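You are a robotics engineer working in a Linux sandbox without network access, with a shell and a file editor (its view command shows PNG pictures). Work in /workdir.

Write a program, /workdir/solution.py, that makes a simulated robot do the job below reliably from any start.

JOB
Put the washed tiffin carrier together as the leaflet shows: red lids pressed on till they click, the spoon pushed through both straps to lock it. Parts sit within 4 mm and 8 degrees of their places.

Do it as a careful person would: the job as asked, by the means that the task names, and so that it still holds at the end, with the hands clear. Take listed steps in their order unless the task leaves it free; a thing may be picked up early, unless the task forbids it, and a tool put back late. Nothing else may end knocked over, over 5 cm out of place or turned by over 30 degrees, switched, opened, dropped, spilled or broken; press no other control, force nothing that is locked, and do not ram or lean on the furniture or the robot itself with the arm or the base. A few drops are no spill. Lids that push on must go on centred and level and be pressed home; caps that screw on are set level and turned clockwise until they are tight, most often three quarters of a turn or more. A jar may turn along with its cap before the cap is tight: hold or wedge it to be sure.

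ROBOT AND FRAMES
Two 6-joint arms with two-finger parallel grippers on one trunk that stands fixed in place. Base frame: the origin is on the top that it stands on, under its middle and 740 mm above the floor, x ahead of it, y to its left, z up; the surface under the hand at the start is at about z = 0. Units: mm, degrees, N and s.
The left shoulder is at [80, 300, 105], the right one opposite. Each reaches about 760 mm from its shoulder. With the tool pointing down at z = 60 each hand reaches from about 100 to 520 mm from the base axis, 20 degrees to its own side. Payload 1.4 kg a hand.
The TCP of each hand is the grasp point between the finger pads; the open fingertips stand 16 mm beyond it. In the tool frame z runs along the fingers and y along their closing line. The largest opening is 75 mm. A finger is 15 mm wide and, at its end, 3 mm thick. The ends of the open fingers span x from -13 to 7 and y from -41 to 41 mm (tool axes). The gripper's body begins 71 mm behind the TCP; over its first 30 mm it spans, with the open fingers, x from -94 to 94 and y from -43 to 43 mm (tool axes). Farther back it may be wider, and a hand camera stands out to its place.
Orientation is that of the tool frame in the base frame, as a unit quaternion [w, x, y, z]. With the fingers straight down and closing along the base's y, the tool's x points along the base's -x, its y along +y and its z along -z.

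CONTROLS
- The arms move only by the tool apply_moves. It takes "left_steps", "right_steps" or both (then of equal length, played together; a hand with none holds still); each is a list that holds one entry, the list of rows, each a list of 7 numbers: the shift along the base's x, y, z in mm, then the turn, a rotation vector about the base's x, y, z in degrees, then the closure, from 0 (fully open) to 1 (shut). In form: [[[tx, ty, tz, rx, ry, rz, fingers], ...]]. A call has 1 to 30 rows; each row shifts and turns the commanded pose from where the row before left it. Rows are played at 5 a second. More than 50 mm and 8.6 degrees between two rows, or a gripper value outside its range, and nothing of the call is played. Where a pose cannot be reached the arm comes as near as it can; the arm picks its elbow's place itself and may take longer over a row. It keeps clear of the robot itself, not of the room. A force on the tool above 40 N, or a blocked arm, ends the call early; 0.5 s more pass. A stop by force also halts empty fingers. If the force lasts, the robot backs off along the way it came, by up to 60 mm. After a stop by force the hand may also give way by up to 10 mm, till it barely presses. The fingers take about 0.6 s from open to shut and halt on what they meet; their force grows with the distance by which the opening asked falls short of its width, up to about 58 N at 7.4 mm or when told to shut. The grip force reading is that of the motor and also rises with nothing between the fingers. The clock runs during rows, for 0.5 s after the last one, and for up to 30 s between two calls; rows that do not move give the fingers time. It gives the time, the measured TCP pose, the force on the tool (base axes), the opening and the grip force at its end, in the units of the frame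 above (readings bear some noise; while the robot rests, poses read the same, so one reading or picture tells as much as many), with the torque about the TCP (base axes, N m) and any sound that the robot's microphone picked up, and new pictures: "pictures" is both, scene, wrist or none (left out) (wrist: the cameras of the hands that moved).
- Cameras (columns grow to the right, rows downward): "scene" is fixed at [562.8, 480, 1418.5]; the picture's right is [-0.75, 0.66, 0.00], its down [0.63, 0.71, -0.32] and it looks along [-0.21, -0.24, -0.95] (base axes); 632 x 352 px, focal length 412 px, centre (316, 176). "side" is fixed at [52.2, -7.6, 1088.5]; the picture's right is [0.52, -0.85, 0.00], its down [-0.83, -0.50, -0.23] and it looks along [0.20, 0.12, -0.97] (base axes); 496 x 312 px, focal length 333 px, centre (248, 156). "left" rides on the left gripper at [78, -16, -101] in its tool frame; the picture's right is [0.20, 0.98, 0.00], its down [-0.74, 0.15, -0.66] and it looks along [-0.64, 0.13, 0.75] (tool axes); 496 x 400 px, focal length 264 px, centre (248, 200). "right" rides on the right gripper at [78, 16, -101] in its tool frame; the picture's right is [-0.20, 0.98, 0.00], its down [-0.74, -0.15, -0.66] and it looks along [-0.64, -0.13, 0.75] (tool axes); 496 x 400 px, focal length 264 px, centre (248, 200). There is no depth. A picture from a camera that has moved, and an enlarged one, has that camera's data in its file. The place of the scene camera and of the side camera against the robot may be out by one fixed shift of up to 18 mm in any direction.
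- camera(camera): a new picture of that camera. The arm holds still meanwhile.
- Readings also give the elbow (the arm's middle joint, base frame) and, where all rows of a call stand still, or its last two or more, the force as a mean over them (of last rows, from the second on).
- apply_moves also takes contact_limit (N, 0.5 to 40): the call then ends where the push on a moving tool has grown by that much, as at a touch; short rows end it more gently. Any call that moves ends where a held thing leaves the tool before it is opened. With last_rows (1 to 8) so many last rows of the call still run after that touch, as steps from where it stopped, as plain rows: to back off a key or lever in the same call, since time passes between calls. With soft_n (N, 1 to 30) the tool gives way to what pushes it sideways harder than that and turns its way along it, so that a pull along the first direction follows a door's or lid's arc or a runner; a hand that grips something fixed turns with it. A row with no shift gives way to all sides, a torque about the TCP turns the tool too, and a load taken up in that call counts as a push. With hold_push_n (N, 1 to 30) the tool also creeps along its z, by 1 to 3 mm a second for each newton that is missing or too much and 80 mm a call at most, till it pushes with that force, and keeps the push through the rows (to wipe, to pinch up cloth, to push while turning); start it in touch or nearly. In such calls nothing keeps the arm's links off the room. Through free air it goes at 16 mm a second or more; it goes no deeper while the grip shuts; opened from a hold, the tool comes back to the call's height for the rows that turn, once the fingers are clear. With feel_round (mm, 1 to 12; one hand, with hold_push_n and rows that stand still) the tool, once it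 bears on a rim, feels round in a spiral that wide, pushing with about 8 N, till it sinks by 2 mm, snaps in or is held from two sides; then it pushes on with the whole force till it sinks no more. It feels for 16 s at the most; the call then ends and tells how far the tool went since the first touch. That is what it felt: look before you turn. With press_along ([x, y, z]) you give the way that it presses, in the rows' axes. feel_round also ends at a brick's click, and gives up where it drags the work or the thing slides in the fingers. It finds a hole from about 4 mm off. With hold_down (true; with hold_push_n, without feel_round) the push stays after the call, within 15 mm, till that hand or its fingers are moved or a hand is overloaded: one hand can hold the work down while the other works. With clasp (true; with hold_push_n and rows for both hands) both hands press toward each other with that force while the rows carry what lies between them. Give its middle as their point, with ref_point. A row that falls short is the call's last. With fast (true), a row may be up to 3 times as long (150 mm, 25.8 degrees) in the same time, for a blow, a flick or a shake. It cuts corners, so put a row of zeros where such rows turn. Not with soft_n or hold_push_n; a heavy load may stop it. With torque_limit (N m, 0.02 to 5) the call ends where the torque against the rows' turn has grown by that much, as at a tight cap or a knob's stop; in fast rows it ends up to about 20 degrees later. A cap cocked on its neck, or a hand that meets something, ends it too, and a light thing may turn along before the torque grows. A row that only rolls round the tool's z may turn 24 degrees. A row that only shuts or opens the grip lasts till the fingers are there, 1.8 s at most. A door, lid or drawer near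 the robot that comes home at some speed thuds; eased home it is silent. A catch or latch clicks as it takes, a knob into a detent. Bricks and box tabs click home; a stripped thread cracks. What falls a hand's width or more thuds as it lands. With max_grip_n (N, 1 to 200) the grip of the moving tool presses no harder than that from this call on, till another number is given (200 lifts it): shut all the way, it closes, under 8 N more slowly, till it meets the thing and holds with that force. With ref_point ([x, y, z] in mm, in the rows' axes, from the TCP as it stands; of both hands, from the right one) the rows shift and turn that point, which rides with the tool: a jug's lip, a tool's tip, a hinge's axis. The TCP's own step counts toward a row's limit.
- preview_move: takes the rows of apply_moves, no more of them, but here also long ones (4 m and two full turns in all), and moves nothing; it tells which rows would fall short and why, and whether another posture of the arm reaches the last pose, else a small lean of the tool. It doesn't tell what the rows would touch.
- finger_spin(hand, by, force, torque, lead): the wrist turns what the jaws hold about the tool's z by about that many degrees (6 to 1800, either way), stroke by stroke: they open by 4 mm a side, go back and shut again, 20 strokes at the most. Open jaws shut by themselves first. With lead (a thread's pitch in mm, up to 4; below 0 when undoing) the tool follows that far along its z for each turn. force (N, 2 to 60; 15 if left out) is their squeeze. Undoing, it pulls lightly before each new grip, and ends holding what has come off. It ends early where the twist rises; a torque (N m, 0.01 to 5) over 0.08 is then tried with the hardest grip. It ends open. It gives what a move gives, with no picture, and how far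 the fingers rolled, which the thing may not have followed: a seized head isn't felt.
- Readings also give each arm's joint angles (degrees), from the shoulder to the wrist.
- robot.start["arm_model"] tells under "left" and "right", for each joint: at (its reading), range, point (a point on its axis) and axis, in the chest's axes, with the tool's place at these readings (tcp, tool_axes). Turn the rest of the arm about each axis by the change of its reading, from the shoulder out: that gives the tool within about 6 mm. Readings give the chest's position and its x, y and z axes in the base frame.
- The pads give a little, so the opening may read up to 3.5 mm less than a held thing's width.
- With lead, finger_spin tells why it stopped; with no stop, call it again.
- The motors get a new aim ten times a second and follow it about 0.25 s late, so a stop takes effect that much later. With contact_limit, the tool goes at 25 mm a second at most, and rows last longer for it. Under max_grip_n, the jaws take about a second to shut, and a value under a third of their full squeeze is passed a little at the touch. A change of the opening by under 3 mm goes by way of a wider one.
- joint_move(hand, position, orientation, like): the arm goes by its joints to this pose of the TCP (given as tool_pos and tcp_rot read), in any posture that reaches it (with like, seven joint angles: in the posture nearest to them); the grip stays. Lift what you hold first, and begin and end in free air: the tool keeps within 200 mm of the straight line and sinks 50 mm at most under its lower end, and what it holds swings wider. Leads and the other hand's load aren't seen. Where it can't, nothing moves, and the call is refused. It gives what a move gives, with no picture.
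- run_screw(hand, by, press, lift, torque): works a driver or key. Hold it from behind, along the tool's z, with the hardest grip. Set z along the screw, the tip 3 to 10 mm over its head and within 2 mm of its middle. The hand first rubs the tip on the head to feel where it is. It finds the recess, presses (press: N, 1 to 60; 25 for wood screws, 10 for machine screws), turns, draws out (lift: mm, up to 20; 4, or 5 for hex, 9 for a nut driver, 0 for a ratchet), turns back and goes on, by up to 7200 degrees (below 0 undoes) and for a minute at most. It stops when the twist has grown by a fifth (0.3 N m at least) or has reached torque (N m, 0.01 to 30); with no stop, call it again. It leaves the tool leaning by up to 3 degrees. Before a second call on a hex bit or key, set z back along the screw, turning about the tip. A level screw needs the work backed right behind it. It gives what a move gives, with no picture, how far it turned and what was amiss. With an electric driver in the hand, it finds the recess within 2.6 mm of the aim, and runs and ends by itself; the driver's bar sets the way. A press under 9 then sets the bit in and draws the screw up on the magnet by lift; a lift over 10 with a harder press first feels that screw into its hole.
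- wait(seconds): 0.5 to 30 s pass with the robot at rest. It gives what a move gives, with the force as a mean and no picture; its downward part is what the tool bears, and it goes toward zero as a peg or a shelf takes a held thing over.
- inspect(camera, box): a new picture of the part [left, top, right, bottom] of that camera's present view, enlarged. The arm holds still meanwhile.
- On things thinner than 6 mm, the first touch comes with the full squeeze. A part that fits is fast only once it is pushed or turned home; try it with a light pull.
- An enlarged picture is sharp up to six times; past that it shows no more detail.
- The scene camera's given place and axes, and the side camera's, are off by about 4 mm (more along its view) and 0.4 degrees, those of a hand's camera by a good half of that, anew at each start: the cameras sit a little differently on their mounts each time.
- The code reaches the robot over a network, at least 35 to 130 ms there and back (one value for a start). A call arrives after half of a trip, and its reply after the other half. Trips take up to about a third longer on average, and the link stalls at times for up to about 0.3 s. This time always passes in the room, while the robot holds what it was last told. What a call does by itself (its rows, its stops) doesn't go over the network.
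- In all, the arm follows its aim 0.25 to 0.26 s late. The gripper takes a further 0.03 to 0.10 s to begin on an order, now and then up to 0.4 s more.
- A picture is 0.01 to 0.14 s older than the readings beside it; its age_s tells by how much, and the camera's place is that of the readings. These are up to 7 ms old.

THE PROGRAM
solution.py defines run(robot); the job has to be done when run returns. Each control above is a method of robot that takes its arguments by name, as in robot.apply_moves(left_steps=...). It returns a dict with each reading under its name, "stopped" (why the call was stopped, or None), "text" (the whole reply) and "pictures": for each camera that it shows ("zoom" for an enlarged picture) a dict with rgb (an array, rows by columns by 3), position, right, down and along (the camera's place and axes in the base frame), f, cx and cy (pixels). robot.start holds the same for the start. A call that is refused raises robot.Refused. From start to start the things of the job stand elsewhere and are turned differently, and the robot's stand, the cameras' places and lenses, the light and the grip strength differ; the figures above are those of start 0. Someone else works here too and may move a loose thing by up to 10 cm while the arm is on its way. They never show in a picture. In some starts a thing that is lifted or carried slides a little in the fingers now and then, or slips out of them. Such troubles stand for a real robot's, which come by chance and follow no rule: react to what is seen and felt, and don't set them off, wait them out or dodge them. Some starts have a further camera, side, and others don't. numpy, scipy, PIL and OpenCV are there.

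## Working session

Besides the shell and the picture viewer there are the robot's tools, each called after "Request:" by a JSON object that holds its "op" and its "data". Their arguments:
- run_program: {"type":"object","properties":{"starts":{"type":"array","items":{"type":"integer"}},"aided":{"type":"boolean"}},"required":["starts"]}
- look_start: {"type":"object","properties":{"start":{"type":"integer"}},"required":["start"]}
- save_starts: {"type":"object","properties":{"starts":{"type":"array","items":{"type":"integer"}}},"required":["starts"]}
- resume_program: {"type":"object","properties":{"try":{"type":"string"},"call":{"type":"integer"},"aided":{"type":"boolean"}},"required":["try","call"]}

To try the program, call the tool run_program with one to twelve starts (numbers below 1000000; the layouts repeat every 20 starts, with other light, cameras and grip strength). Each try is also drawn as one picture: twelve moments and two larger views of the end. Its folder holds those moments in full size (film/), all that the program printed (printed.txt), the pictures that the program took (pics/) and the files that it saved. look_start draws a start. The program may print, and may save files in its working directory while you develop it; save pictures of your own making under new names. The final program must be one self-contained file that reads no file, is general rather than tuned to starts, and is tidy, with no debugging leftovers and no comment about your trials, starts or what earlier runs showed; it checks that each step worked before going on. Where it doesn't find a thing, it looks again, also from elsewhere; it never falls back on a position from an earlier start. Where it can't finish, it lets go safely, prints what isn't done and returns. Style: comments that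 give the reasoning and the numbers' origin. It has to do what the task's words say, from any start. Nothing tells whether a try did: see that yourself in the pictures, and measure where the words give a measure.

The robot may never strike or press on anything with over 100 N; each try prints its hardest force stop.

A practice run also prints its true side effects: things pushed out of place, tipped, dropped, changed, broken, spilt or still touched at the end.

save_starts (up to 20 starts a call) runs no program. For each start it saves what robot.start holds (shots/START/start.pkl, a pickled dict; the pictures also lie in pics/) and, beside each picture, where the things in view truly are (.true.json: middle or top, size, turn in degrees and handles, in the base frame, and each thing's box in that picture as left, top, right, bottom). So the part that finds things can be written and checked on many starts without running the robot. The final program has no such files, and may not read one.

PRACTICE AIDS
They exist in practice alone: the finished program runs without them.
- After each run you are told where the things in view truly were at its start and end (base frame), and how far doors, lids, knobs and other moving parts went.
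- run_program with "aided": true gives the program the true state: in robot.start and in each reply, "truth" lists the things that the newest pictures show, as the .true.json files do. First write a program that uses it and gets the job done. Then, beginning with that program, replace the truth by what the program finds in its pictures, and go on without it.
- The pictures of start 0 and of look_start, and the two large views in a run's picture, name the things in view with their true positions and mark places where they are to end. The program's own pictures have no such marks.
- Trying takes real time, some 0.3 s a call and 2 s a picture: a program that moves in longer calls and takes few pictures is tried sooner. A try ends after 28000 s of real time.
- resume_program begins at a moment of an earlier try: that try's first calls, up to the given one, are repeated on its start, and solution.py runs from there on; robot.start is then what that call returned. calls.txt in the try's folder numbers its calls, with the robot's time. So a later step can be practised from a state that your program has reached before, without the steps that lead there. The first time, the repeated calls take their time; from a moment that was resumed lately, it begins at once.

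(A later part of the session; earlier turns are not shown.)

```bash
cd /workdir && cat src/g_finding.py
```

```text
# A find must show some likeness to its kind; more if any small ring or straight edge resembles it.
LIKE = {POT: 0.72, SPOON: 0.78, HANDLE: 0.62}
# Large things are looked for first: a tin's well looks much like a pot, and so does a red lid.
GROUPS = ((YELLOW_TRAY,), (CREAM_TRAY,), (FRAME, TWO_WELL_TIN, GROOVED_TIN, FLAT_LID, KNOB_LID),
          (POT_LID, LONG_DIVIDER, SHORT_DIVIDER, HANDLE), (POT, SPOON))
# Outward turns of an arm, times its bearings (upright, stretched up, folded), in which it may wait for a survey.
STANDBY = np.array([(-out, *bearing) for out in (0, 45, 90, -30)
                    for bearing in (REST[1:], (-10, 50, -30, 90, 90), (-10, 50, -30, 90, -90), FOLDED[1:])])
FIXTURES = {LONG_DIVIDER: HOLDER, SHORT_DIVIDER: HOLDER, SPOON: RESTS}


def far_or_near(in_camera):
    """The doubt of a thing's pose along the line of sight, from a camera whose height is off by about 12 mm."""
    sight = np.append(unit(inverse(in_camera)[:3, 3]), [0, 0, 0])
    return 12 ** 2 * np.outer(sight, sight)


class Finding(Cell):
    """The cell with its ways to find things of which it doesn't know where they are."""

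    def __init__(self, robot):
        super().__init__(robot)
        # The fixed cameras may be out by a shift of up to 18 mm, and by 4 mm and 0.4 degrees more.
        self.posts = {name: self.belief.add(Node(None, lens.frame), 11, 11, 12, 0.4, 0.4, 0.4)
                      for name, lens in self.lenses.items() if name not in SIDE}
        self.missing, self.mirages = [], []

    def floor_at(self, spots):
        """The level of the table or tray at these spots, and how far they are from a tray's rim."""
        inside = np.max([(tray.shape.bounds[1, :2] - np.abs(carry(inverse(tray.pose), spots)[..., :2])).min(axis=-1)
                         for tray in self.trays], axis=0)
        return TRAY_FLOOR * (inside > 0), np.abs(inside - 2) - 2

    def overlook(self, camera, pictures, area):
        """The plan view from a camera, and a node for the axes of that view."""
        for picture in pictures:
            picture.frame = camera.pose
        view = plan_view(pictures, area)
        return view, Node(camera, inverse(camera.pose) @ view.frame)

    def scan(self, name, spots):
        """A fixed camera's plan view of these spots, from pictures enlarged to nearly a pixel a millimetre."""
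        lens, camera = self.snap(name), self.posts[name]
        seen, size = carry(inverse(camera.pose), spots), np.array([lens.width, lens.height])
        pixels, pictures = lens.pixels(seen), [lens]
        pixels = pixels[lens.inside(pixels, 0)]
        if len(pixels):
            tile = size * np.clip(lens.f / np.median(seen[:, 2]) / 0.9, 1 / 6, 1)
            low, high = bounds_of(pixels, 8)
            counts = np.ceil((high - low) / tile / 0.95).astype(int)
            for step in np.ndindex(*counts):
                share = np.where(counts > 1, step / np.maximum(counts - 1, 1), 0.5)
                corner = np.clip(low + (high - low - tile) * share, 0, size - tile)
                if ((pixels > corner) & (pixels < corner + tile)).all(axis=1).mean() > 0.006:
                    pictures.append(self.snap(name, [*corner, *(corner + tile)]))
        return self.overlook(camera, pictures, bounds_of(spots[:, :2], 20))

    def judge(self, view, camera, kind, place):
        """Fit a thing of this kind near a place, if most of it would show."""
        part, back = Part(kind, None, place), inverse(view.frame)
        if self.in_view(view, camera, part) < 0.55:
            return None
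        if kind.circle and kind.period:
            part.local = max((place @ upright(0, 0, 0, yaw) for yaw in range(0, kind.period, 6)),
                             key=lambda turned: Outline(view, kind.shape, back @ turned).lie(view, 2.5))
        doubt = variances(2.5, 2.5, 3 if kind is SPOON else 1, 0.4, 0.4, 3 if kind.period else 0.1) + far_or_near(back @ part.pose)
        return fit_pose(view, kind.shape, back @ part.pose, doubt, self.blockers(camera, part), 600)

    def detect(self, view, camera, kinds):
        """The best finds of these kinds (each as often as it is listed), as kinds and fits.

        Two things can't stand in one place, so the better of two such finds rules the other out.
        """
        standing = [(part.kind, part.pose) for part in (self.parts if self.room else self.trays) if part.parent is None and part.kind.radius]
        finds = []
        for kind in dict.fromkeys(kinds):
            own, fits = view.only(kind.colour), []
            for place in likely_places(own, kind, TRAY_FLOOR / 2 + (kind is SPOON) * SPOON_REST):
                if self.room:
                    place[2, 3] += self.floor_at(place[:3, 3])[0] - TRAY_FLOOR / 2
                walled = self.room and (self.room.solid.distance(carry(place, [30 * UP]))[0] < 10
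                                        or (inverse(self.room.pose) @ place)[0, 3] < TABLE_EDGE + 20)
                refuted = any(other is kind and norm(place[:2, 3] - at.place[:2]) < 20 for other, at in self.mirages)
                if len(fits) < kinds.count(kind) + (11 if kind.circle else 6) and not (
                        walled or refuted or any(overlap(kind, place, *other) for other in standing)):
                    fits += filter(None, [self.judge(own, camera, kind, place)])
            finds += [(kind, fit) for fit in fits if fit.likeness > LIKE.get(kind, 0.56)]
        wanted, result = list(kinds), []
        for kind, fit in sorted(finds, key=lambda find: -find[1].likeness):
            if kind in wanted and not any(overlap(kind, view.frame @ fit.in_camera, *other) for other in standing):
                wanted.remove(kind)
                standing.append((kind, view.frame @ fit.in_camera))
                result.append((kind, fit))
        return result

    def enter_find(self, part, camera, fit):
        """Believe a part to stand on the table where a fit has it."""
        place = camera.pose @ fit.in_camera
        floor = self.floor_at(place[:3, 3])[0] if self.room else 0.0
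        on_rests = part.kind is SPOON
        self.belief.reset(part, None, upright(*place[:2, 3], floor + on_rests * SPOON_REST, yaw_of(place)),
                          100, 100, 5 if on_rests else 0.2, 0.1, 0.1, 30 if part.kind.period else 0.1)
        # Such a small picture tells the direction well, but the distance hardly at all.
        noise = variances(1, 1, 1, 2, 2, 1) + 4 * far_or_near(fit.in_camera)
        self.belief.assume(part, camera, fit.in_camera, np.linalg.solve(np.eye(6) + fit.information @ noise, fit.information))

    def take_in(self, view, camera):
        """Look for the missing parts in a plan view; the trays first, since they tell where the room is."""
        for group in GROUPS:
            kinds = [part.kind for part in self.missing if part.kind in group]
            for kind, fit in self.detect(view, camera, kinds) if self.room or group in GROUPS[:2] else ():
                part = next(part for part in self.missing if part.kind is kind)
                self.enter_find(part, camera, fit)
                self.missing.remove(part)
                self.hazards = [] if kind is FRAME else self.hazards
                self.parts += [other for other in self.everything if other.rides_on(part) and self.room]
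                self.trays += [part] * (not self.room)
                view.frame = camera.pose
                say("found", kind.name, part.place.round(), round(yaw_of(part.pose)), round(fit.likeness, 2))
            if len(self.trays) == 2 and not self.room:
                yellow, cream = self.trays
                yaw = np.mean([wrapped(yaw_of(tray.pose), 90) for tray in self.trays])
                corner = upright(*(yellow.place + cream.place) / 2, yaw) @ pose(-BETWEEN_TRAYS)
                self.room = Part(ROOM, yellow, inverse(yellow.pose) @ corner)

    def stand_by(self, camera, spots, weights):
        """Take the arms to where they hide least of these spots from a camera. Returns which spots show."""
        shown = np.ones(len(spots), bool)
        for arm in self.arms:
            # A held part stays low. Turning outward has to wait till the walls are known.
            postures = STANDBY[3::4] if arm.held else STANDBY if self.room else STANDBY[:4]
            postures = postures[self.reach_on_the_way(arm).clearance(postures) > ROOMY]
            present, hidden = arm.joints, []
            for joints in (*postures, present):
                arm.links.set_joints(joints)
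                hidden.append(Shape(*arm.solids()).hides(spots, camera.place))
            costs = np.array(hidden) @ weights + norm((np.vstack([postures, present]) - present) * MM_PER_DEGREE) / 500
            best = int(np.argmin(costs))
            if best < len(postures):
                self.travel(arm, postures[best])
            shown &= ~hidden[best]
        return shown

    def sweep(self, spot):
        """Look round a spot with the hand camera that gets the best view from above."""
        for arm in sorted(self.arms, key=lambda arm: (bool(arm.held), -arm.side * spot[1])):
            self.rest(self.other(arm))
            views = self.viewpoints(arm, spot, (260, 330, 400), (50, 65, 80))
            if len(views):
                heights = (tool_pose(arm.side, views) @ arm.camera.local)[:, 2, 3]
                self.travel(arm, views[np.argmax(np.minimum(heights, 300) - norm((views - arm.joints) * MM_PER_DEGREE) / 10)])
                self.pause()
                return self.take_in(*self.overlook(arm.camera, [self.snap(arm.name)] * 2, bounds_of(spot[None, :2], 200)))

    def search(self, near=None, hands=True):
        """Search for the missing parts on the whole table, or round a place.

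        Each fixed camera looks twice, the second time at what the arms hid. Then the hands' cameras look.
        """
        spots = np.array([(x, y, 20.0) for x in np.arange(*TABLE[:, 0], 20) for y in np.arange(*TABLE[:, 1], 20)])
        if near is not None:
            spots = spots[norm((spots - near)[:, :2]) < 200]
        likely = np.exp(-(norm((spots - ((330, 0, 0) if near is None else near))[:, :2]) / (520 if near is None else 130)) ** 4)
        for name, camera in self.posts.items():
            weights = likely
            for _ in range(3 if near is None else 2):
                if self.missing and weights.max() > 0.3:
                    weights = np.where(self.stand_by(camera, spots, weights), 0.1 * weights, weights)
                    self.take_in(*self.scan(name, spots))
        if hands and self.room:
            likely = likely * (self.room.solid.distance(spots) > 15)
            while self.missing and likely.max() > 0.5:
                spot = spots[np.argmax(likely)]
                likely = likely * (norm(spots - spot) > (150 if near is None else 95))
                self.sweep(spot)

    def survey(self, kinds):
        """Find the room and all the things in it."""
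        self.missing = [self.belief.add(Part(kind, None, np.eye(4)), *np.zeros(6)) for kind in kinds]
        self.everything = self.missing + [self.belief.add(Part(FIXTURES[part.kind], part, np.eye(4)), *np.zeros(6))
                                          for part in self.missing if part.kind in FIXTURES]
        for arm in self.arms:
            self.rest(arm)
        self.search(hands=False)
        if not self.room:
            raise Trouble("the trays aren't seen")

    def leave_fixtures(self, part):
        for other in self.everything:
            if other.parent is part and other.kind in FIXTURES.values():
                self.belief.hand_over(other, None)

    def refind(self, part):
        """Search for a part that isn't where it was believed to be; what stands on it has gone with it."""
        for arm in self.arms:
            self.rest(arm)
        self.leave_fixtures(part)
        self.belief.hand_over(part, None)
        if not part.confirmed:
            self.mirages.append((part.kind, Node(self.room, inverse(self.room.pose) @ part.pose)))
        if part.kind is FRAME:  # it is tall, and may be anywhere within 10 cm
            self.hazards = [Placed(Hull(corners((-150, 150), (-150, 150), (0, STRAP_TOP))), upright(*part.place))]
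        self.parts = [other for other in self.parts if not other.rides_on(part)]
        self.missing.append(part)
        self.search(part.place)

    def known(self, kind):
        """The parts of a kind that stand on the table, after a search if none is known."""
        for attempt in range(3):
            parts = [part for part in self.parts if part.kind is kind and part.parent is None]
            if parts:
                return parts
            if attempt:
                self.mirages = []  # a close look may have been wrong to rule a place out
            if attempt < 2:
                self.search()
        raise Missing(f"the {kind.name} isn't found")
```

```bash
cd /workdir && cat src/c_vision.py; cat mock.py | head -120
```

```text
# ======================================================================================
# Pictures, and fitting a part's edges to them
# ======================================================================================


class Picture:
    """One picture with its lens data; `frame` is the camera's pose as the robot reads it."""

    BINS = 12  # edge directions told apart in the coarse search

    def __init__(self, data):
        self.rgb = np.ascontiguousarray(data["rgb"])
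        self.height, self.width = self.rgb.shape[:2]
        self.f = float(data["f"])
        self.centre = np.array([data["cx"], data["cy"]]) - 0.5  # pixel middles are at n + 0.5
        axes = np.stack([data["right"], data["down"], data["along"]], axis=1)
        self.frame = pose(data["position"], Rotation.from_matrix(axes).as_matrix())

    def pixels(self, points):
        """Where points, given in the camera's axes, show."""
        return self.centre + self.f * points[..., :2] / np.maximum(points[..., 2:], 1.0)

    def inside(self, pixels, border=3):
        return ((pixels >= border) & (pixels < np.array([self.width, self.height]) - border)).all(-1)

    @staticmethod
    def sample(image, pixels):
        flat = pixels.reshape(-1, pixels.shape[-2], 2).astype(np.float32)
        values = cv2.remap(image, flat, None, cv2.INTER_LINEAR, borderMode=cv2.BORDER_REPLICATE)
        return values.reshape(pixels.shape[:-1] + image.shape[2:])

    def slopes(self):
        """Colour slopes along columns and rows, in units of the picture's own grain."""
        # The root evens out the contrast of edges in dark and in bright places.
        smooth = cv2.GaussianBlur(np.sqrt(self.rgb.astype(np.float32) + 8), (0, 0), 0.8)
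        dx = cv2.Scharr(smooth, -1, 1, 0) / 32
        dy = cv2.Scharr(smooth, -1, 0, 1) / 32
        grain = np.percentile(norm(dx[::3, ::3]) + norm(dy[::3, ::3]), 35) / 2
        scale = np.float32(1 / np.clip(grain, 0.035, 0.08))
        return dx * scale, dy * scale

    def gaps(self):
        """For each edge direction, a map of the distance to the nearest such edge, in quarter pixels."""
        dx, dy = self.slopes
        xx, yy, xy = (np.einsum("ijk,ijk->ij", a, b) for a, b in ((dx, dx), (dy, dy), (dx, dy)))
        angle = 0.5 * np.arctan2(2 * xy, xx - yy)
        strength = 20 * np.sqrt(np.hypot(xx - yy, 2 * xy))
        edges = cv2.Canny((strength * np.cos(angle)).astype(np.int16), (strength * np.sin(angle)).astype(np.int16),
                          45, 90, L2gradient=True) > 0
        maps = []
        for k in range(self.BINS):
            free = np.ones(edges.shape, np.uint8)
            free[edges] = np.abs(wrapped(np.degrees(angle[edges]) - 180 * k / self.BINS, 180)) > 16
            maps.append(cv2.convertScaleAbs(np.minimum(cv2.distanceTransform(free, cv2.DIST_L2, 3), 64), alpha=4))
        return np.stack(maps)

    def only(self, colour):
        """The same picture, but blind to edges that don't border on this colour (None: any)."""
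        if colour is None:
            return self
        hue, spread, saturation = colour
        hsv = cv2.cvtColor(cv2.blur(self.rgb, (2, 2)), cv2.COLOR_RGB2HSV_FULL).astype(np.float32)
        right = (np.abs(wrapped(hsv[..., 0] * 360 / 256 - hue)) < spread) & (hsv[..., 1] > 255 * saturation) & (hsv[..., 2] > 25)
        near = cv2.dilate(cv2.erode(right.astype(np.uint8), np.ones((2, 2))), np.ones((9, 9)))
        result = copy.copy(self)
        result.slopes = [slope * near[..., None] for slope in self.slopes]
        vars(result).pop("gaps", None)
        return result


def nearness(reach):
    """For each value of a map of gaps: 1 on an edge, fading over `reach` pixels."""
    return 1 / (1 + (np.arange(256, dtype=np.float32) / 4 / reach) ** 2)


def direction_bins(normals):
    return np.round(np.arctan2(normals[:, 1], normals[:, 0]) * Picture.BINS / np.pi).astype(int) % Picture.BINS


def balanced(values, labels):
    """A mean over edge points in which a small feature (a knob, a prong) counts nearly as much as a long edge."""
    _, feature, counts = np.unique(labels, return_inverse=True, return_counts=True)
    return float(np.average(values, weights=np.minimum(counts, 20)[feature] / counts[feature]))


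class Outline:
    """The edge points of a shape that a camera can see, as they fall in a picture."""

    def __init__(self, picture, shape, in_camera, blockers=()):
        eye = inverse(in_camera)[:3, 3]
        points, tangents, labels = shape.edges_seen_from(eye)
        seen = carry(in_camera, points)
        keep = picture.inside(picture.pixels(seen)) & (seen[:, 2] > 20)
        for solid, solid_in_camera in blockers:
            back = inverse(solid_in_camera)
            keep[keep] = ~solid.hides(carry(back, seen[keep]), back[:3, 3])
        points, seen, self.labels = points[keep], seen[keep], labels[keep]
        self.count = len(points)
        self.pixels = picture.pixels(seen)
        # How a point's pixel moves when the point moves along the shape's own axes.
        lens = np.zeros((self.count, 2, 3))
        lens[:, 0, 0] = lens[:, 1, 1] = 1
        lens[:, :, 2] = -seen[:, :2] / seen[:, 2:]
        lens = (lens * (picture.f / seen[:, 2])[:, None, None]) @ in_camera[:3, :3]
        along = unit(np.einsum("nij,nj->ni", lens, tangents[keep]))
        self.normals = np.stack([-along[:, 1], along[:, 0]], axis=1)
        swing = np.radians(np.cross(np.eye(3)[None], points[:, None]))
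        self.motion = np.concatenate([lens, lens @ np.swapaxes(swing, 1, 2)], axis=2)
        self.across = np.einsum("ni,nij->nj", self.normals, self.motion)
        self.points = points

    def lie(self, picture, reach):
        """How well the outline lies near clear edges, from 0 to 1."""
        return balanced(self.edges_nearby(picture, reach)[1].max(axis=1), self.labels) if self.count else 0.0

    def edges_nearby(self, picture, reach):
        """Across each point: the offsets (pixels) of the picture's edges and how clear they are."""
        offsets = np.arange(-reach, reach + 0.25, 0.5)
        spots = self.pixels[:, None] + offsets[None, :, None] * self.normals[:, None]
        nx, ny = self.normals[:, None, :1], self.normals[:, None, 1:]
        along = np.stack([-self.normals[:, 1], self.normals[:, 0]], axis=1)[:, None]
        dx, dy = (sum(picture.sample(slope, spots + k * along) for k in (-1.5, 0, 1.5)) / 3
                  for slope in picture.slopes)
        across, sideways = norm(dx * nx + dy * ny), norm(dy * nx - dx * ny)
        before, here, after = across[:, :-2], across[:, 1:-1], across[:, 2:]
        peak = (here > before) & (here >= after) & (here > 2 * sideways[:, 1:-1]) & (here > 1.6)
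        vertex = 0.25 * (before - after) / np.minimum(before - 2 * here + after, -1e-6)
        return offsets[1:-1] + np.clip(vertex, -0.5, 0.5), peak * here ** 2 / (here ** 2 + 16)


class Fit:
    """A shape's pose in a camera's axes, how sure it is, and how much of the outline backs it."""

    def __init__(self, in_camera, information, matched, labels):
        self.in_camera, self.information = in_camera, information
        self.matched, self.labels = matched, labels
        self.count = len(matched)
        self.support, self.likeness = float(matched.mean()), balanced(matched, labels)


def search_pose(picture, shape, guess, covariance, blockers, size):
    """The few poses within the uncertainty of a guess whose outlines lie best on the edges.

    A swarm of poses is drawn from the uncertainty and scored on blurred edge maps; the best
    breed the next, narrower swarm, which is scored on sharper maps.
    """
    outline = Outline(picture, shape, guess, blockers)
    if outline.count < 12:
        return []
    chosen = np.linspace(0, outline.count - 1, min(outline.count, 140)).astype(int)
    points, bins = outline.points[chosen].astype(np.float32), direction_bins(outline.normals[chosen])
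    values, vectors = np.linalg.eigh(covariance)
    root = vectors * np.sqrt(np.maximum(values, 1e-12))
    effect = outline.across[chosen] @ root  # pixels across the edges for each sigma
    gains, ways = np.linalg.eigh(effect.T @ effect / len(chosen))
    gains = np.sqrt(np.maximum(gains, 1e-9))
    rng = np.random.default_rng(0)

    def scores(swarm, reach):
        steps = swarm @ root.T
        frames = np.zeros((len(swarm), 4, 4), np.float32)
        frames[:, :3, :3], frames[:, :3, 3], frames[:, 3, 3] = rotation(steps[:, 3:]), steps[:, :3], 1
        pixels = np.rint(picture.pixels(carry(guess @ frames, points))).astype(int)
        gaps = picture.gaps[bins, np.clip(pixels[..., 1], 0, picture.height - 1), np.clip(pixels[..., 0], 0, picture.width - 1)]
        return nearness(reach)[gaps].mean(axis=1) - 0.004 * (swarm ** 2).sum(axis=1)

    def best_apart(swarm, score, spacing, count):
        spots, picked = swarm @ ways * gains, []
        score = score.copy()
        while len(picked) < count and np.isfinite(score).any():
            picked.append(int(np.argmax(score)))
            score[norm(spots - spots[picked[-1]]) < spacing] = -np.inf
        return swarm[picked]

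    reaches = [r for r in (10, 5, 2.5) if r < gains.max() / 1.5] + [1.2]
    swarm = rng.normal(size=(size, 6)) * 1.3
    swarm[0] = 0
    for reach in reaches:
        for share in (1.0, 0.5):
            parents = best_apart(swarm, scores(swarm, reach), share * reach, size // 180)
            spread = np.minimum(0.6 * share * reach / gains, 0.7)
            swarm = np.repeat(parents, 50, axis=0)
            swarm += (rng.normal(size=swarm.shape) * spread) @ ways.T * (np.arange(len(swarm)) % 50 > 0)[:, None]
    return [nudged(guess, root @ best) for best in best_apart(swarm, scores(swarm, 1.2), 1.5, 1 + size // 1000)]


def refine_pose(picture, shape, start, guess, covariance, blockers=()):
    """Least squares on the distances between outline and edges; far or faint edges count less.

    Blur makes dark things look smaller and bright ones larger. So a seventh unknown lets the
    outline swell by a fraction of a pixel, lest that be taken for a change of distance.
    """
    prior = np.pad(np.linalg.inv(covariance), (0, 1))
    prior[6, 6] = 1 / 0.35 ** 2
    current, fit = start, None
    for sigma in (2.0, 1.2, 0.8):
        outline = Outline(picture, shape, current, blockers)
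        if outline.count < 12:
            return None
        spokes = outline.pixels - outline.pixels.mean(axis=0)
        across = np.column_stack([outline.across, (outline.normals * spokes).sum(axis=1) / norm(spokes).mean()])
        offsets, clarity = outline.edges_nearby(picture, 3 * sigma + 1)
        away, step = np.append(step_between(guess, current), 0), np.zeros(7)
        for _ in range(4):
            misfit = offsets - (across @ step)[:, None]
            likely = clarity * np.exp(-0.5 * (misfit / sigma) ** 2)
            likely /= likely.sum(axis=1, keepdims=True) + 0.12
            # Neighbouring points share their errors: some 30 of them are independent, each to 0.5 pixel.
            weight = min(1.0, 30 / outline.count) / 0.5 ** 2
            information = weight * (across.T * likely.sum(axis=1)) @ across
            pull = weight * across.T @ (likely * offsets).sum(axis=1)
            step = np.linalg.solve(information + prior, pull - prior @ away)
        current = nudged(current, step[:6])
        misfit = offsets - (across @ step)[:, None]
        matched = np.minimum((clarity * np.exp(-0.5 * (misfit / 1.0) ** 2)).max(axis=1) / 0.6, 1)
        swell = information[:6, 6]
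        information = information[:6, :6] - np.outer(swell, swell) / (information[6, 6] + prior[6, 6])
        fit = Fit(current, information, matched, outline.labels)
    fit.surprise = float(step_between(guess, current) @ prior[:6, :6] @ step_between(guess, current))
    fit.score = fit.support - 0.004 * fit.surprise
    return fit


def fit_pose(picture, shape, guess, covariance, blockers=(), size=3000):
    """The best fit of a shape near a guess of its pose in the camera's axes, or None."""
    starts = search_pose(picture, shape, guess, covariance, blockers, size)
    fits = [refine_pose(picture, shape, start, guess, covariance, blockers) for start in starts]
    return max((fit for fit in fits if fit), key=lambda fit: fit.score, default=None)
# kinematic mock with perfect vision: python3 mock.py layouts... (V=1 verbose)
from hz import *
import hz, sys, json, time, re
os.chdir('/workdir/tmp/h')
NAMES = {'tiffin frame': FRAME, 'two-well tin': TWO_WELL_TIN, 'pickle pot': POT, 'deep grooved tin': GROOVED_TIN, 'long divider': LONG_DIVIDER, 'short divider': SHORT_DIVIDER, 'flat inner lid': FLAT_LID, 'black-knobbed lid': KNOB_LID, 'carrying handle': HANDLE, 'locking spoon': SPOON, 'pickle pot lid': POT_LID}
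def truth(st):
    out = {}
    for f in glob.glob(f'/workdir/shots/{st}/pics/*.true.json'):
        for x in json.load(open(f))['things']: out[(x['name'], tuple(x['centre']))] = x
    return [(NAMES[x['name']], x['centre'], x['yaw'], x['foot_top_z'][0]) for x in out.values()]
class Mock:
    class Refused(Exception): pass
    truth = None
    def __init__(s, n):
        s.start = pickle.load(open(f'/workdir/shots/{n}/start.pkl', 'rb')); s.t = 0; s.pics = 0; s.seat = None; s.T = {}; s.w = {}; s.F = {}
        for a in SIDE:
            w, x, y, z = s.start[f'{a}_tcp_rot']; s.T[a] = pose(s.start[f'{a}_tool_pos'], Rotation.from_quat([x, y, z, w]).as_matrix()); s.w[a] = 75.
    def reply(s):
        r = dict(stopped=None, time_s=s.t)
        for arm in s.cell.arms:
            a = arm.name; T = s.T[a]; F = np.zeros(3)
            if arm.held and s.seat and s.seat.part is arm.held:
                home = s.seat.pose @ s.seat.on_way(s.seat.way, 0); off = (inverse(home) @ T @ arm.held.local)[:3, 3]; d = off @ s.seat.axis
                if d < 0 and norm(off) < 15 and s.seat.kind is not SPOON:
                    T = shifted(T, -d * UP); F = -4 * d * UP
                    if s.seat.clicks: r['heard'] = 'snap'
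            x, y, z, w = Rotation.from_matrix(T[:3, :3]).as_quat(); q = joints_for(arm.side, T)
            if not np.isfinite(q).all(): raise RuntimeError('unreachable')
            r.update({f'{a}_tool_pos': T[:3, 3], f'{a}_tcp_rot': [w, x, y, z], f'{a}_joint angles': np.insert(q, 2, 0), f'{a}_grip_width': s.w[a], f'{a}_contact_force': F})
        return r
    def apply_moves(s, **k):
        for arm in s.cell.arms:
            a = arm.name
            for row in k.get(f'{a}_steps', [[]])[0]:
                if norm(np.array(row[:3])) > 50 or norm(np.array(row[3:6])) > 8.6: raise s.Refused('row too long')
                s.T[a] = pose(s.T[a][:3, 3] + row[:3], rotation(row[3:6]) @ s.T[a][:3, :3]); s.w[a] = 75 * (1 - row[6]); s.t += .2
                if row[6] == 1: s.w[a] = max(s.target.kind.width - 1, 1.5) if not arm.held else max(arm.held.kind.width - 1, 1.5)
        s.t += .6; return s.reply()
    def preview_move(s, **k): return dict(text='every row is in reach')
    def wait(s, seconds): s.t += seconds + .1; return s.reply()
def build(n):
    m = Mock(n); cell = m.cell = Job(Spy(m)); things = truth(n); B = n in (4, 7, 9, 16, 17, 19); sh = np.array((-50, -150, 0)) * B
    lids = [(POT_LID, np.append(np.array(re.findall(r'-?[\d.]+', l.split('[')[2])[:2], float), 0), 0, None) for f in glob.glob(f'/workdir/runs/0*_start{n}/log.txt') + glob.glob(f'/workdir/runs/0*_start{n+20}/log.txt') for l in open(f) if 'found red lid' in l]
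    for l in lids:
        if sum(t[0] is POT_LID for t in things) < 4 and all(norm(np.array(t[1][:2]) - l[1][:2]) > 40 for t in things): things.append(l)
    add = lambda kind, parent, T: cell.belief.add(Part(kind, parent, T), *np.zeros(6))
    cell.trays = [add(YELLOW_TRAY, None, upright(*(370, 410, 0) + sh)), add(CREAM_TRAY, None, upright(*(370, -130 - 20 * (n == 8), 0) + sh))]
    cell.room = Part(ROOM, cell.trays[0], inverse(cell.trays[0].pose) @ upright(*(550, 150, 0) + sh))
    for kind, c, yaw, z in things:
        cell.parts.append(add(kind, None, upright(*c[:2], cell.floor_at(np.array((*c[:2], 0.)))[0] + 10 * (kind is SPOON), yaw)))
        if kind in FIXTURES: cell.parts.append(add(FIXTURES[kind], cell.parts[-1], np.eye(4)))
    while sum(p.kind is POT_LID for p in cell.parts) < 4: cell.parts.append(add(POT_LID, None, min(cell.stands(Part(POT_LID, None, np.eye(4)))[:30], key=lambda p: p[1, 3])))
    cell.everything = cell.trays + cell.parts; cell.belief.covariance *= 1e-3
    def snap(name, box=None):
        m.pics += 1; lens = cell.lenses[name]
        if box is None: return lens
        p = copy.copy(lens); k = lens.width / (box[2] - box[0]); p.f = lens.f * k; p.centre = (lens.centre - box[:2]) * k; return p
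    def see(picture, camera, part, *a, **k): return cell.in_view(picture, camera, part) > 0.15
    def pick(arm, part, grip): m.target = part; return Job.pick(cell, arm, part, grip)
    def place(arm, seat):
        m.seat = seat
        try: return Job.place(cell, arm, seat)
        finally: m.seat = None
    def refind(part): print('   REFIND', part.kind.name); cell.parts = cell.parts
    cell.snap, cell.see, cell.pick, cell.place, cell.refind, cell.survey = snap, see, pick, place, refind, lambda kinds: [cell.rest(a) for a in cell.arms]
    return cell, m
if __name__ == '__main__':
    V = int(os.environ.get('V', 0)); hz.save_state = lambda c: None
    def quiet(*a):
        t = ' '.join(str(round(x, 1) if isinstance(x, float) else x) for x in a)
        if t.startswith(('TROUBLE', 'move')) or V and not t.startswith(('    glide', '   truth', '   width')): print('  ', t[:170])
    hz.say = quiet
    for n in map(int, sys.argv[1:]):
        t = time.process_time(); STATE['n'] = 0; cell, m = build(n)
        try: cell.assemble(cell.prepare()); r = 'DONE'
        except (Trouble, Missing) as e: r = f'FAILED {e}'
        print(n, r, 'calls', STATE['n'], 'pics', m.pics, 'robot s', round(m.t), 'cpu', round(time.process_time() - t), flush=True)
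```

```bash
cd /workdir; cat lg.sh; cat hz.py; nproc; free -g
```

```text
#!/bin/bash
# lg.sh run [from call] [to call] : compact log
d=$(ls -d /workdir/runs/$1* | head -1)
awk -v a=${2:-0} -v b=${3:-99999} '{n=substr($1,2)+0; if ($1 ~ /^\[/ && n>=a && n<=b) print}' $d/log.txt | sed -E -e 's/  */ /g' -e 's/\[ /[/g' -e 's/ \]/]/g' -e 's/^\[([0-9]*) [0-9]*s\]/\1/' -e 's/(\.[0-9]{2})[0-9]{3,}/\1/g' | cut -c1-${W:-170}
# offline harness: from hz import *; cell = load('017_start0', 435)
import glob, pickle, os
_cwd = os.getcwd(); os.makedirs('/workdir/tmp/h', exist_ok=True); os.chdir('/workdir/tmp/h')
exec(''.join(open(f).read() for f in sorted(glob.glob('/workdir/src/[a-z]_*.py'))), globals())
os.chdir(_cwd)
def say(*a): print(*a)
class Fake:
    Refused = Exception; truth = None
    def __init__(s, n): s.start = pickle.load(open(f'/workdir/shots/{n % 20}/start.pkl', 'rb'))
def load(run, call, keep=False):
    cell = Job(Fake(int(run.split('start')[1])))
    restore(cell, pickle.load(open(f'/workdir/runs/{run}/state_{call:04d}.pkl', 'rb')))
    if not keep:
        for a in cell.arms: a.links.set_joints(REST)
    return cell
def part_of(cell, kind, k=0): return [p for p in cell.parts if p.kind is kind][k]
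def sees(run):
    f = open(f'/workdir/runs/{run}/sees.pkl', 'rb'); R = []
    while True:
        try: R.append(pickle.load(f))
        except EOFError: return R
def goto(cell, run, n, R={}):
    """set the arms as at picture n; returns picture, arm"""
    R[run] = R.get(run) or sees(run); r = next(r for r in R[run] if r['n'] == n)
    files = [p for p in sorted(glob.glob(f'/workdir/runs/{run}/pics/*.png'), key=lambda p: int(os.path.basename(p).split('_')[0])) if not os.path.basename(p).startswith('000')]
    for a in cell.arms:
        moved = norm((r['joints'][a.name] - a.joints) * MM_PER_DEGREE)
        if moved > 1.5: a.links.set_joints(r["joints"][a.name]); cell.belief.fade(a.tool, np.exp(-(moved + 20) / 300), WOBBLE * np.interp(180 - lean_of(a.links.pose), (35, 60), (1, 3.5)))
        a.links.set_joints(r['joints'][a.name])
    p = Picture(dict(rgb=cv2.imread(files[r['pic'] - 1])[..., ::-1], f=r['f'], cx=r['centre'][0] + .5, cy=r['centre'][1] + .5, position=(0, 0, 0), right=(1, 0, 0), down=(0, 1, 0), along=(0, 0, 1))); p.n = n
    return p, next(a for a in cell.arms if a.name == r['cam'])
def draw(cell, p, arm, parts, box=None, s=4, g=1.0):
    x0, y0, x1, y1 = box or (0, 0, p.width, p.height)
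    im = cv2.resize(p.rgb[y0:y1, x0:x1, ::-1], None, fx=s, fy=s, interpolation=cv2.INTER_CUBIC); im = (255 * (im / 255.) ** g).astype(np.uint8)
    for k, part in enumerate(parts):
        for q in Outline(p, part.shape, cell.belief.relative(part, arm.camera)[0], cell.blockers(arm.camera, part)).pixels:
            cv2.circle(im, tuple((((q + .5 - (x0, y0)) * s - .5) * 16).round().astype(int).tolist()), 14, [(0, 255, 0), (255, 128, 0), (0, 0, 255), (255, 0, 255), (0, 255, 255)][k % 5], -1, cv2.LINE_AA, 4)
    return im
def show(ims, c=2):
    from mont import mont
    if os.path.exists('/workdir/tmp/a.png'): os.remove('/workdir/tmp/a.png')
    mont('/workdir/tmp/a.png', ims, min(c, len(ims)))
2
               total        used        free      shared  buff/cache   available
Mem:               3           0           3           0           0           3
Swap:              0           0           0
```

```bash
cd /workdir
for r in runs/025_start*; do echo "== $r"; grep -E "PUT" $r/log.txt | tail -1; grep -E "   enter" $r/log.txt | sed -E 's/  */ /g' | awk '{printf "%s:%s:%s ", $4,$5,$6} END {print ""}' | cut -c1-600; done
```

```text
== runs/025_start21
    save_state(self); say('PUT', seat.kind.name, 'cpu', round(time.process_time()), 'MB', resource.getrusage(0).ru_maxrss // 1024); return _put(self, seat)
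6:0:True 3:0:True 3:0:True 6:0:True 26.0:0:False 28.0:0:False 14.0:0:True 14.0:1:False 3:0:True 6:0:False 3:0:True 3:0:True 6:0:False 3:0:False 156.2:0:False 156.2:0:False 156.2:1:False 156.2:0:False 
== runs/025_start23
    save_state(self); say('PUT', seat.kind.name, 'cpu', round(time.process_time()), 'MB', resource.getrusage(0).ru_maxrss // 1024); return _put(self, seat)
6:0:True 3:0:True 3:0:True 
== runs/025_start24
    save_state(self); say('PUT', seat.kind.name, 'cpu', round(time.process_time()), 'MB', resource.getrusage(0).ru_maxrss // 1024); return _put(self, seat)
6:0:False 3:0:True 3:0:True 6:0:True 26.0:0:True 26.0:1:False 26.0:0:False 
== runs/025_start25
[1166 1434s] PUT spoon cpu 128 MB 248
6:0:False 3:0:True 3:0:True 6:0:True 26.0:0:False 28.0:0:False 14.0:0:False 28.0:0:True 28.0:1:True 28.0:2:False 14.0:0:False 3:0:False 6:0:True 3:0:True 3:0:True 6:0:True 3:0:False 156.2:0:False 156.2:1:False 156.2:0:False 22.900000000000002:0:False 22.900000000000002:1:False 
== runs/025_start27
    save_state(self); say('PUT', seat.kind.name, 'cpu', round(time.process_time()), 'MB', resource.getrusage(0).ru_maxrss // 1024); return _put(self, seat)
6:0:False 3:0:True 3:0:True 6:0:True 26.0:0:True 26.0:1:False 28.0:0:False 14.0:0:True 14.0:1:False 3:0:True 6:0:False 3:0:True 3:0:False 
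== runs/025_start28
    save_state(self); say('PUT', seat.kind.name, 'cpu', round(time.process_time()), 'MB', resource.getrusage(0).ru_maxrss // 1024); return _put(self, seat)
6:0:True 3:0:True 3:0:True 6:0:True 26.0:0:False 28.0:0:False 14.0:0:True 14.0:1:True 14.0:2:True 14.0:3:True 14.0:4:False 3:0:True 6:0:True 3:0:True 3:0:True 6:0:True 
== runs/025_start30
    save_state(self); say('PUT', seat.kind.name, 'cpu', round(time.process_time()), 'MB', resource.getrusage(0).ru_maxrss // 1024); return _put(self, seat)
6:0:True 3:0:True 3:0:True 6:0:True 26.0:0:False 26.0:1:True 26.0:2:False 26.0:3:True 26.0:4:True 26.0:5:True 26.0:6:True 26.0:7:True 26.0:8:False 26.0:9:True 26.0:0:True 26.0:1:True 26.0:2:True 26.0:3:True 
== runs/025_start32
    save_state(self); say('PUT', seat.kind.name, 'cpu', round(time.process_time()), 'MB', resource.getrusage(0).ru_maxrss // 1024); return _put(self, seat)
6:0:True 3:0:True 3:0:True 6:0:True 
== runs/025_start34
    save_state(self); say('PUT', seat.kind.name, 'cpu', round(time.process_time()), 'MB', resource.getrusage(0).ru_maxrss // 1024); return _put(self, seat)
6:0:True 3:0:True 3:0:True 6:0:True 26.0:0:False 28.0:0:False 14.0:0:False 3:0:True 6:0:True 3:0:True 3:0:True 6:0:True 3:0:False 156.2:0:False 156.2:0:False 22.900000000000002:0:False 156.2:0:False 156.2:0:False 156.2:1:False 156.2:2:False 156.2:3:False 
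== runs/025_start36
    save_state(self); say('PUT', seat.kind.name, 'cpu', round(time.process_time()), 'MB', resource.getrusage(0).ru_maxrss // 1024); return _put(self, seat)
6:0:False 3:0:True 3:0:True 6:0:False 26.0:0:True 26.0:1:True 26.0:2:True 26.0:3:False 28.0:0:False 14.0:0:False 3:0:True 6:0:False 3:0:True 3:0:False 6:0:True 3:0:False 156.2:0:False 
```

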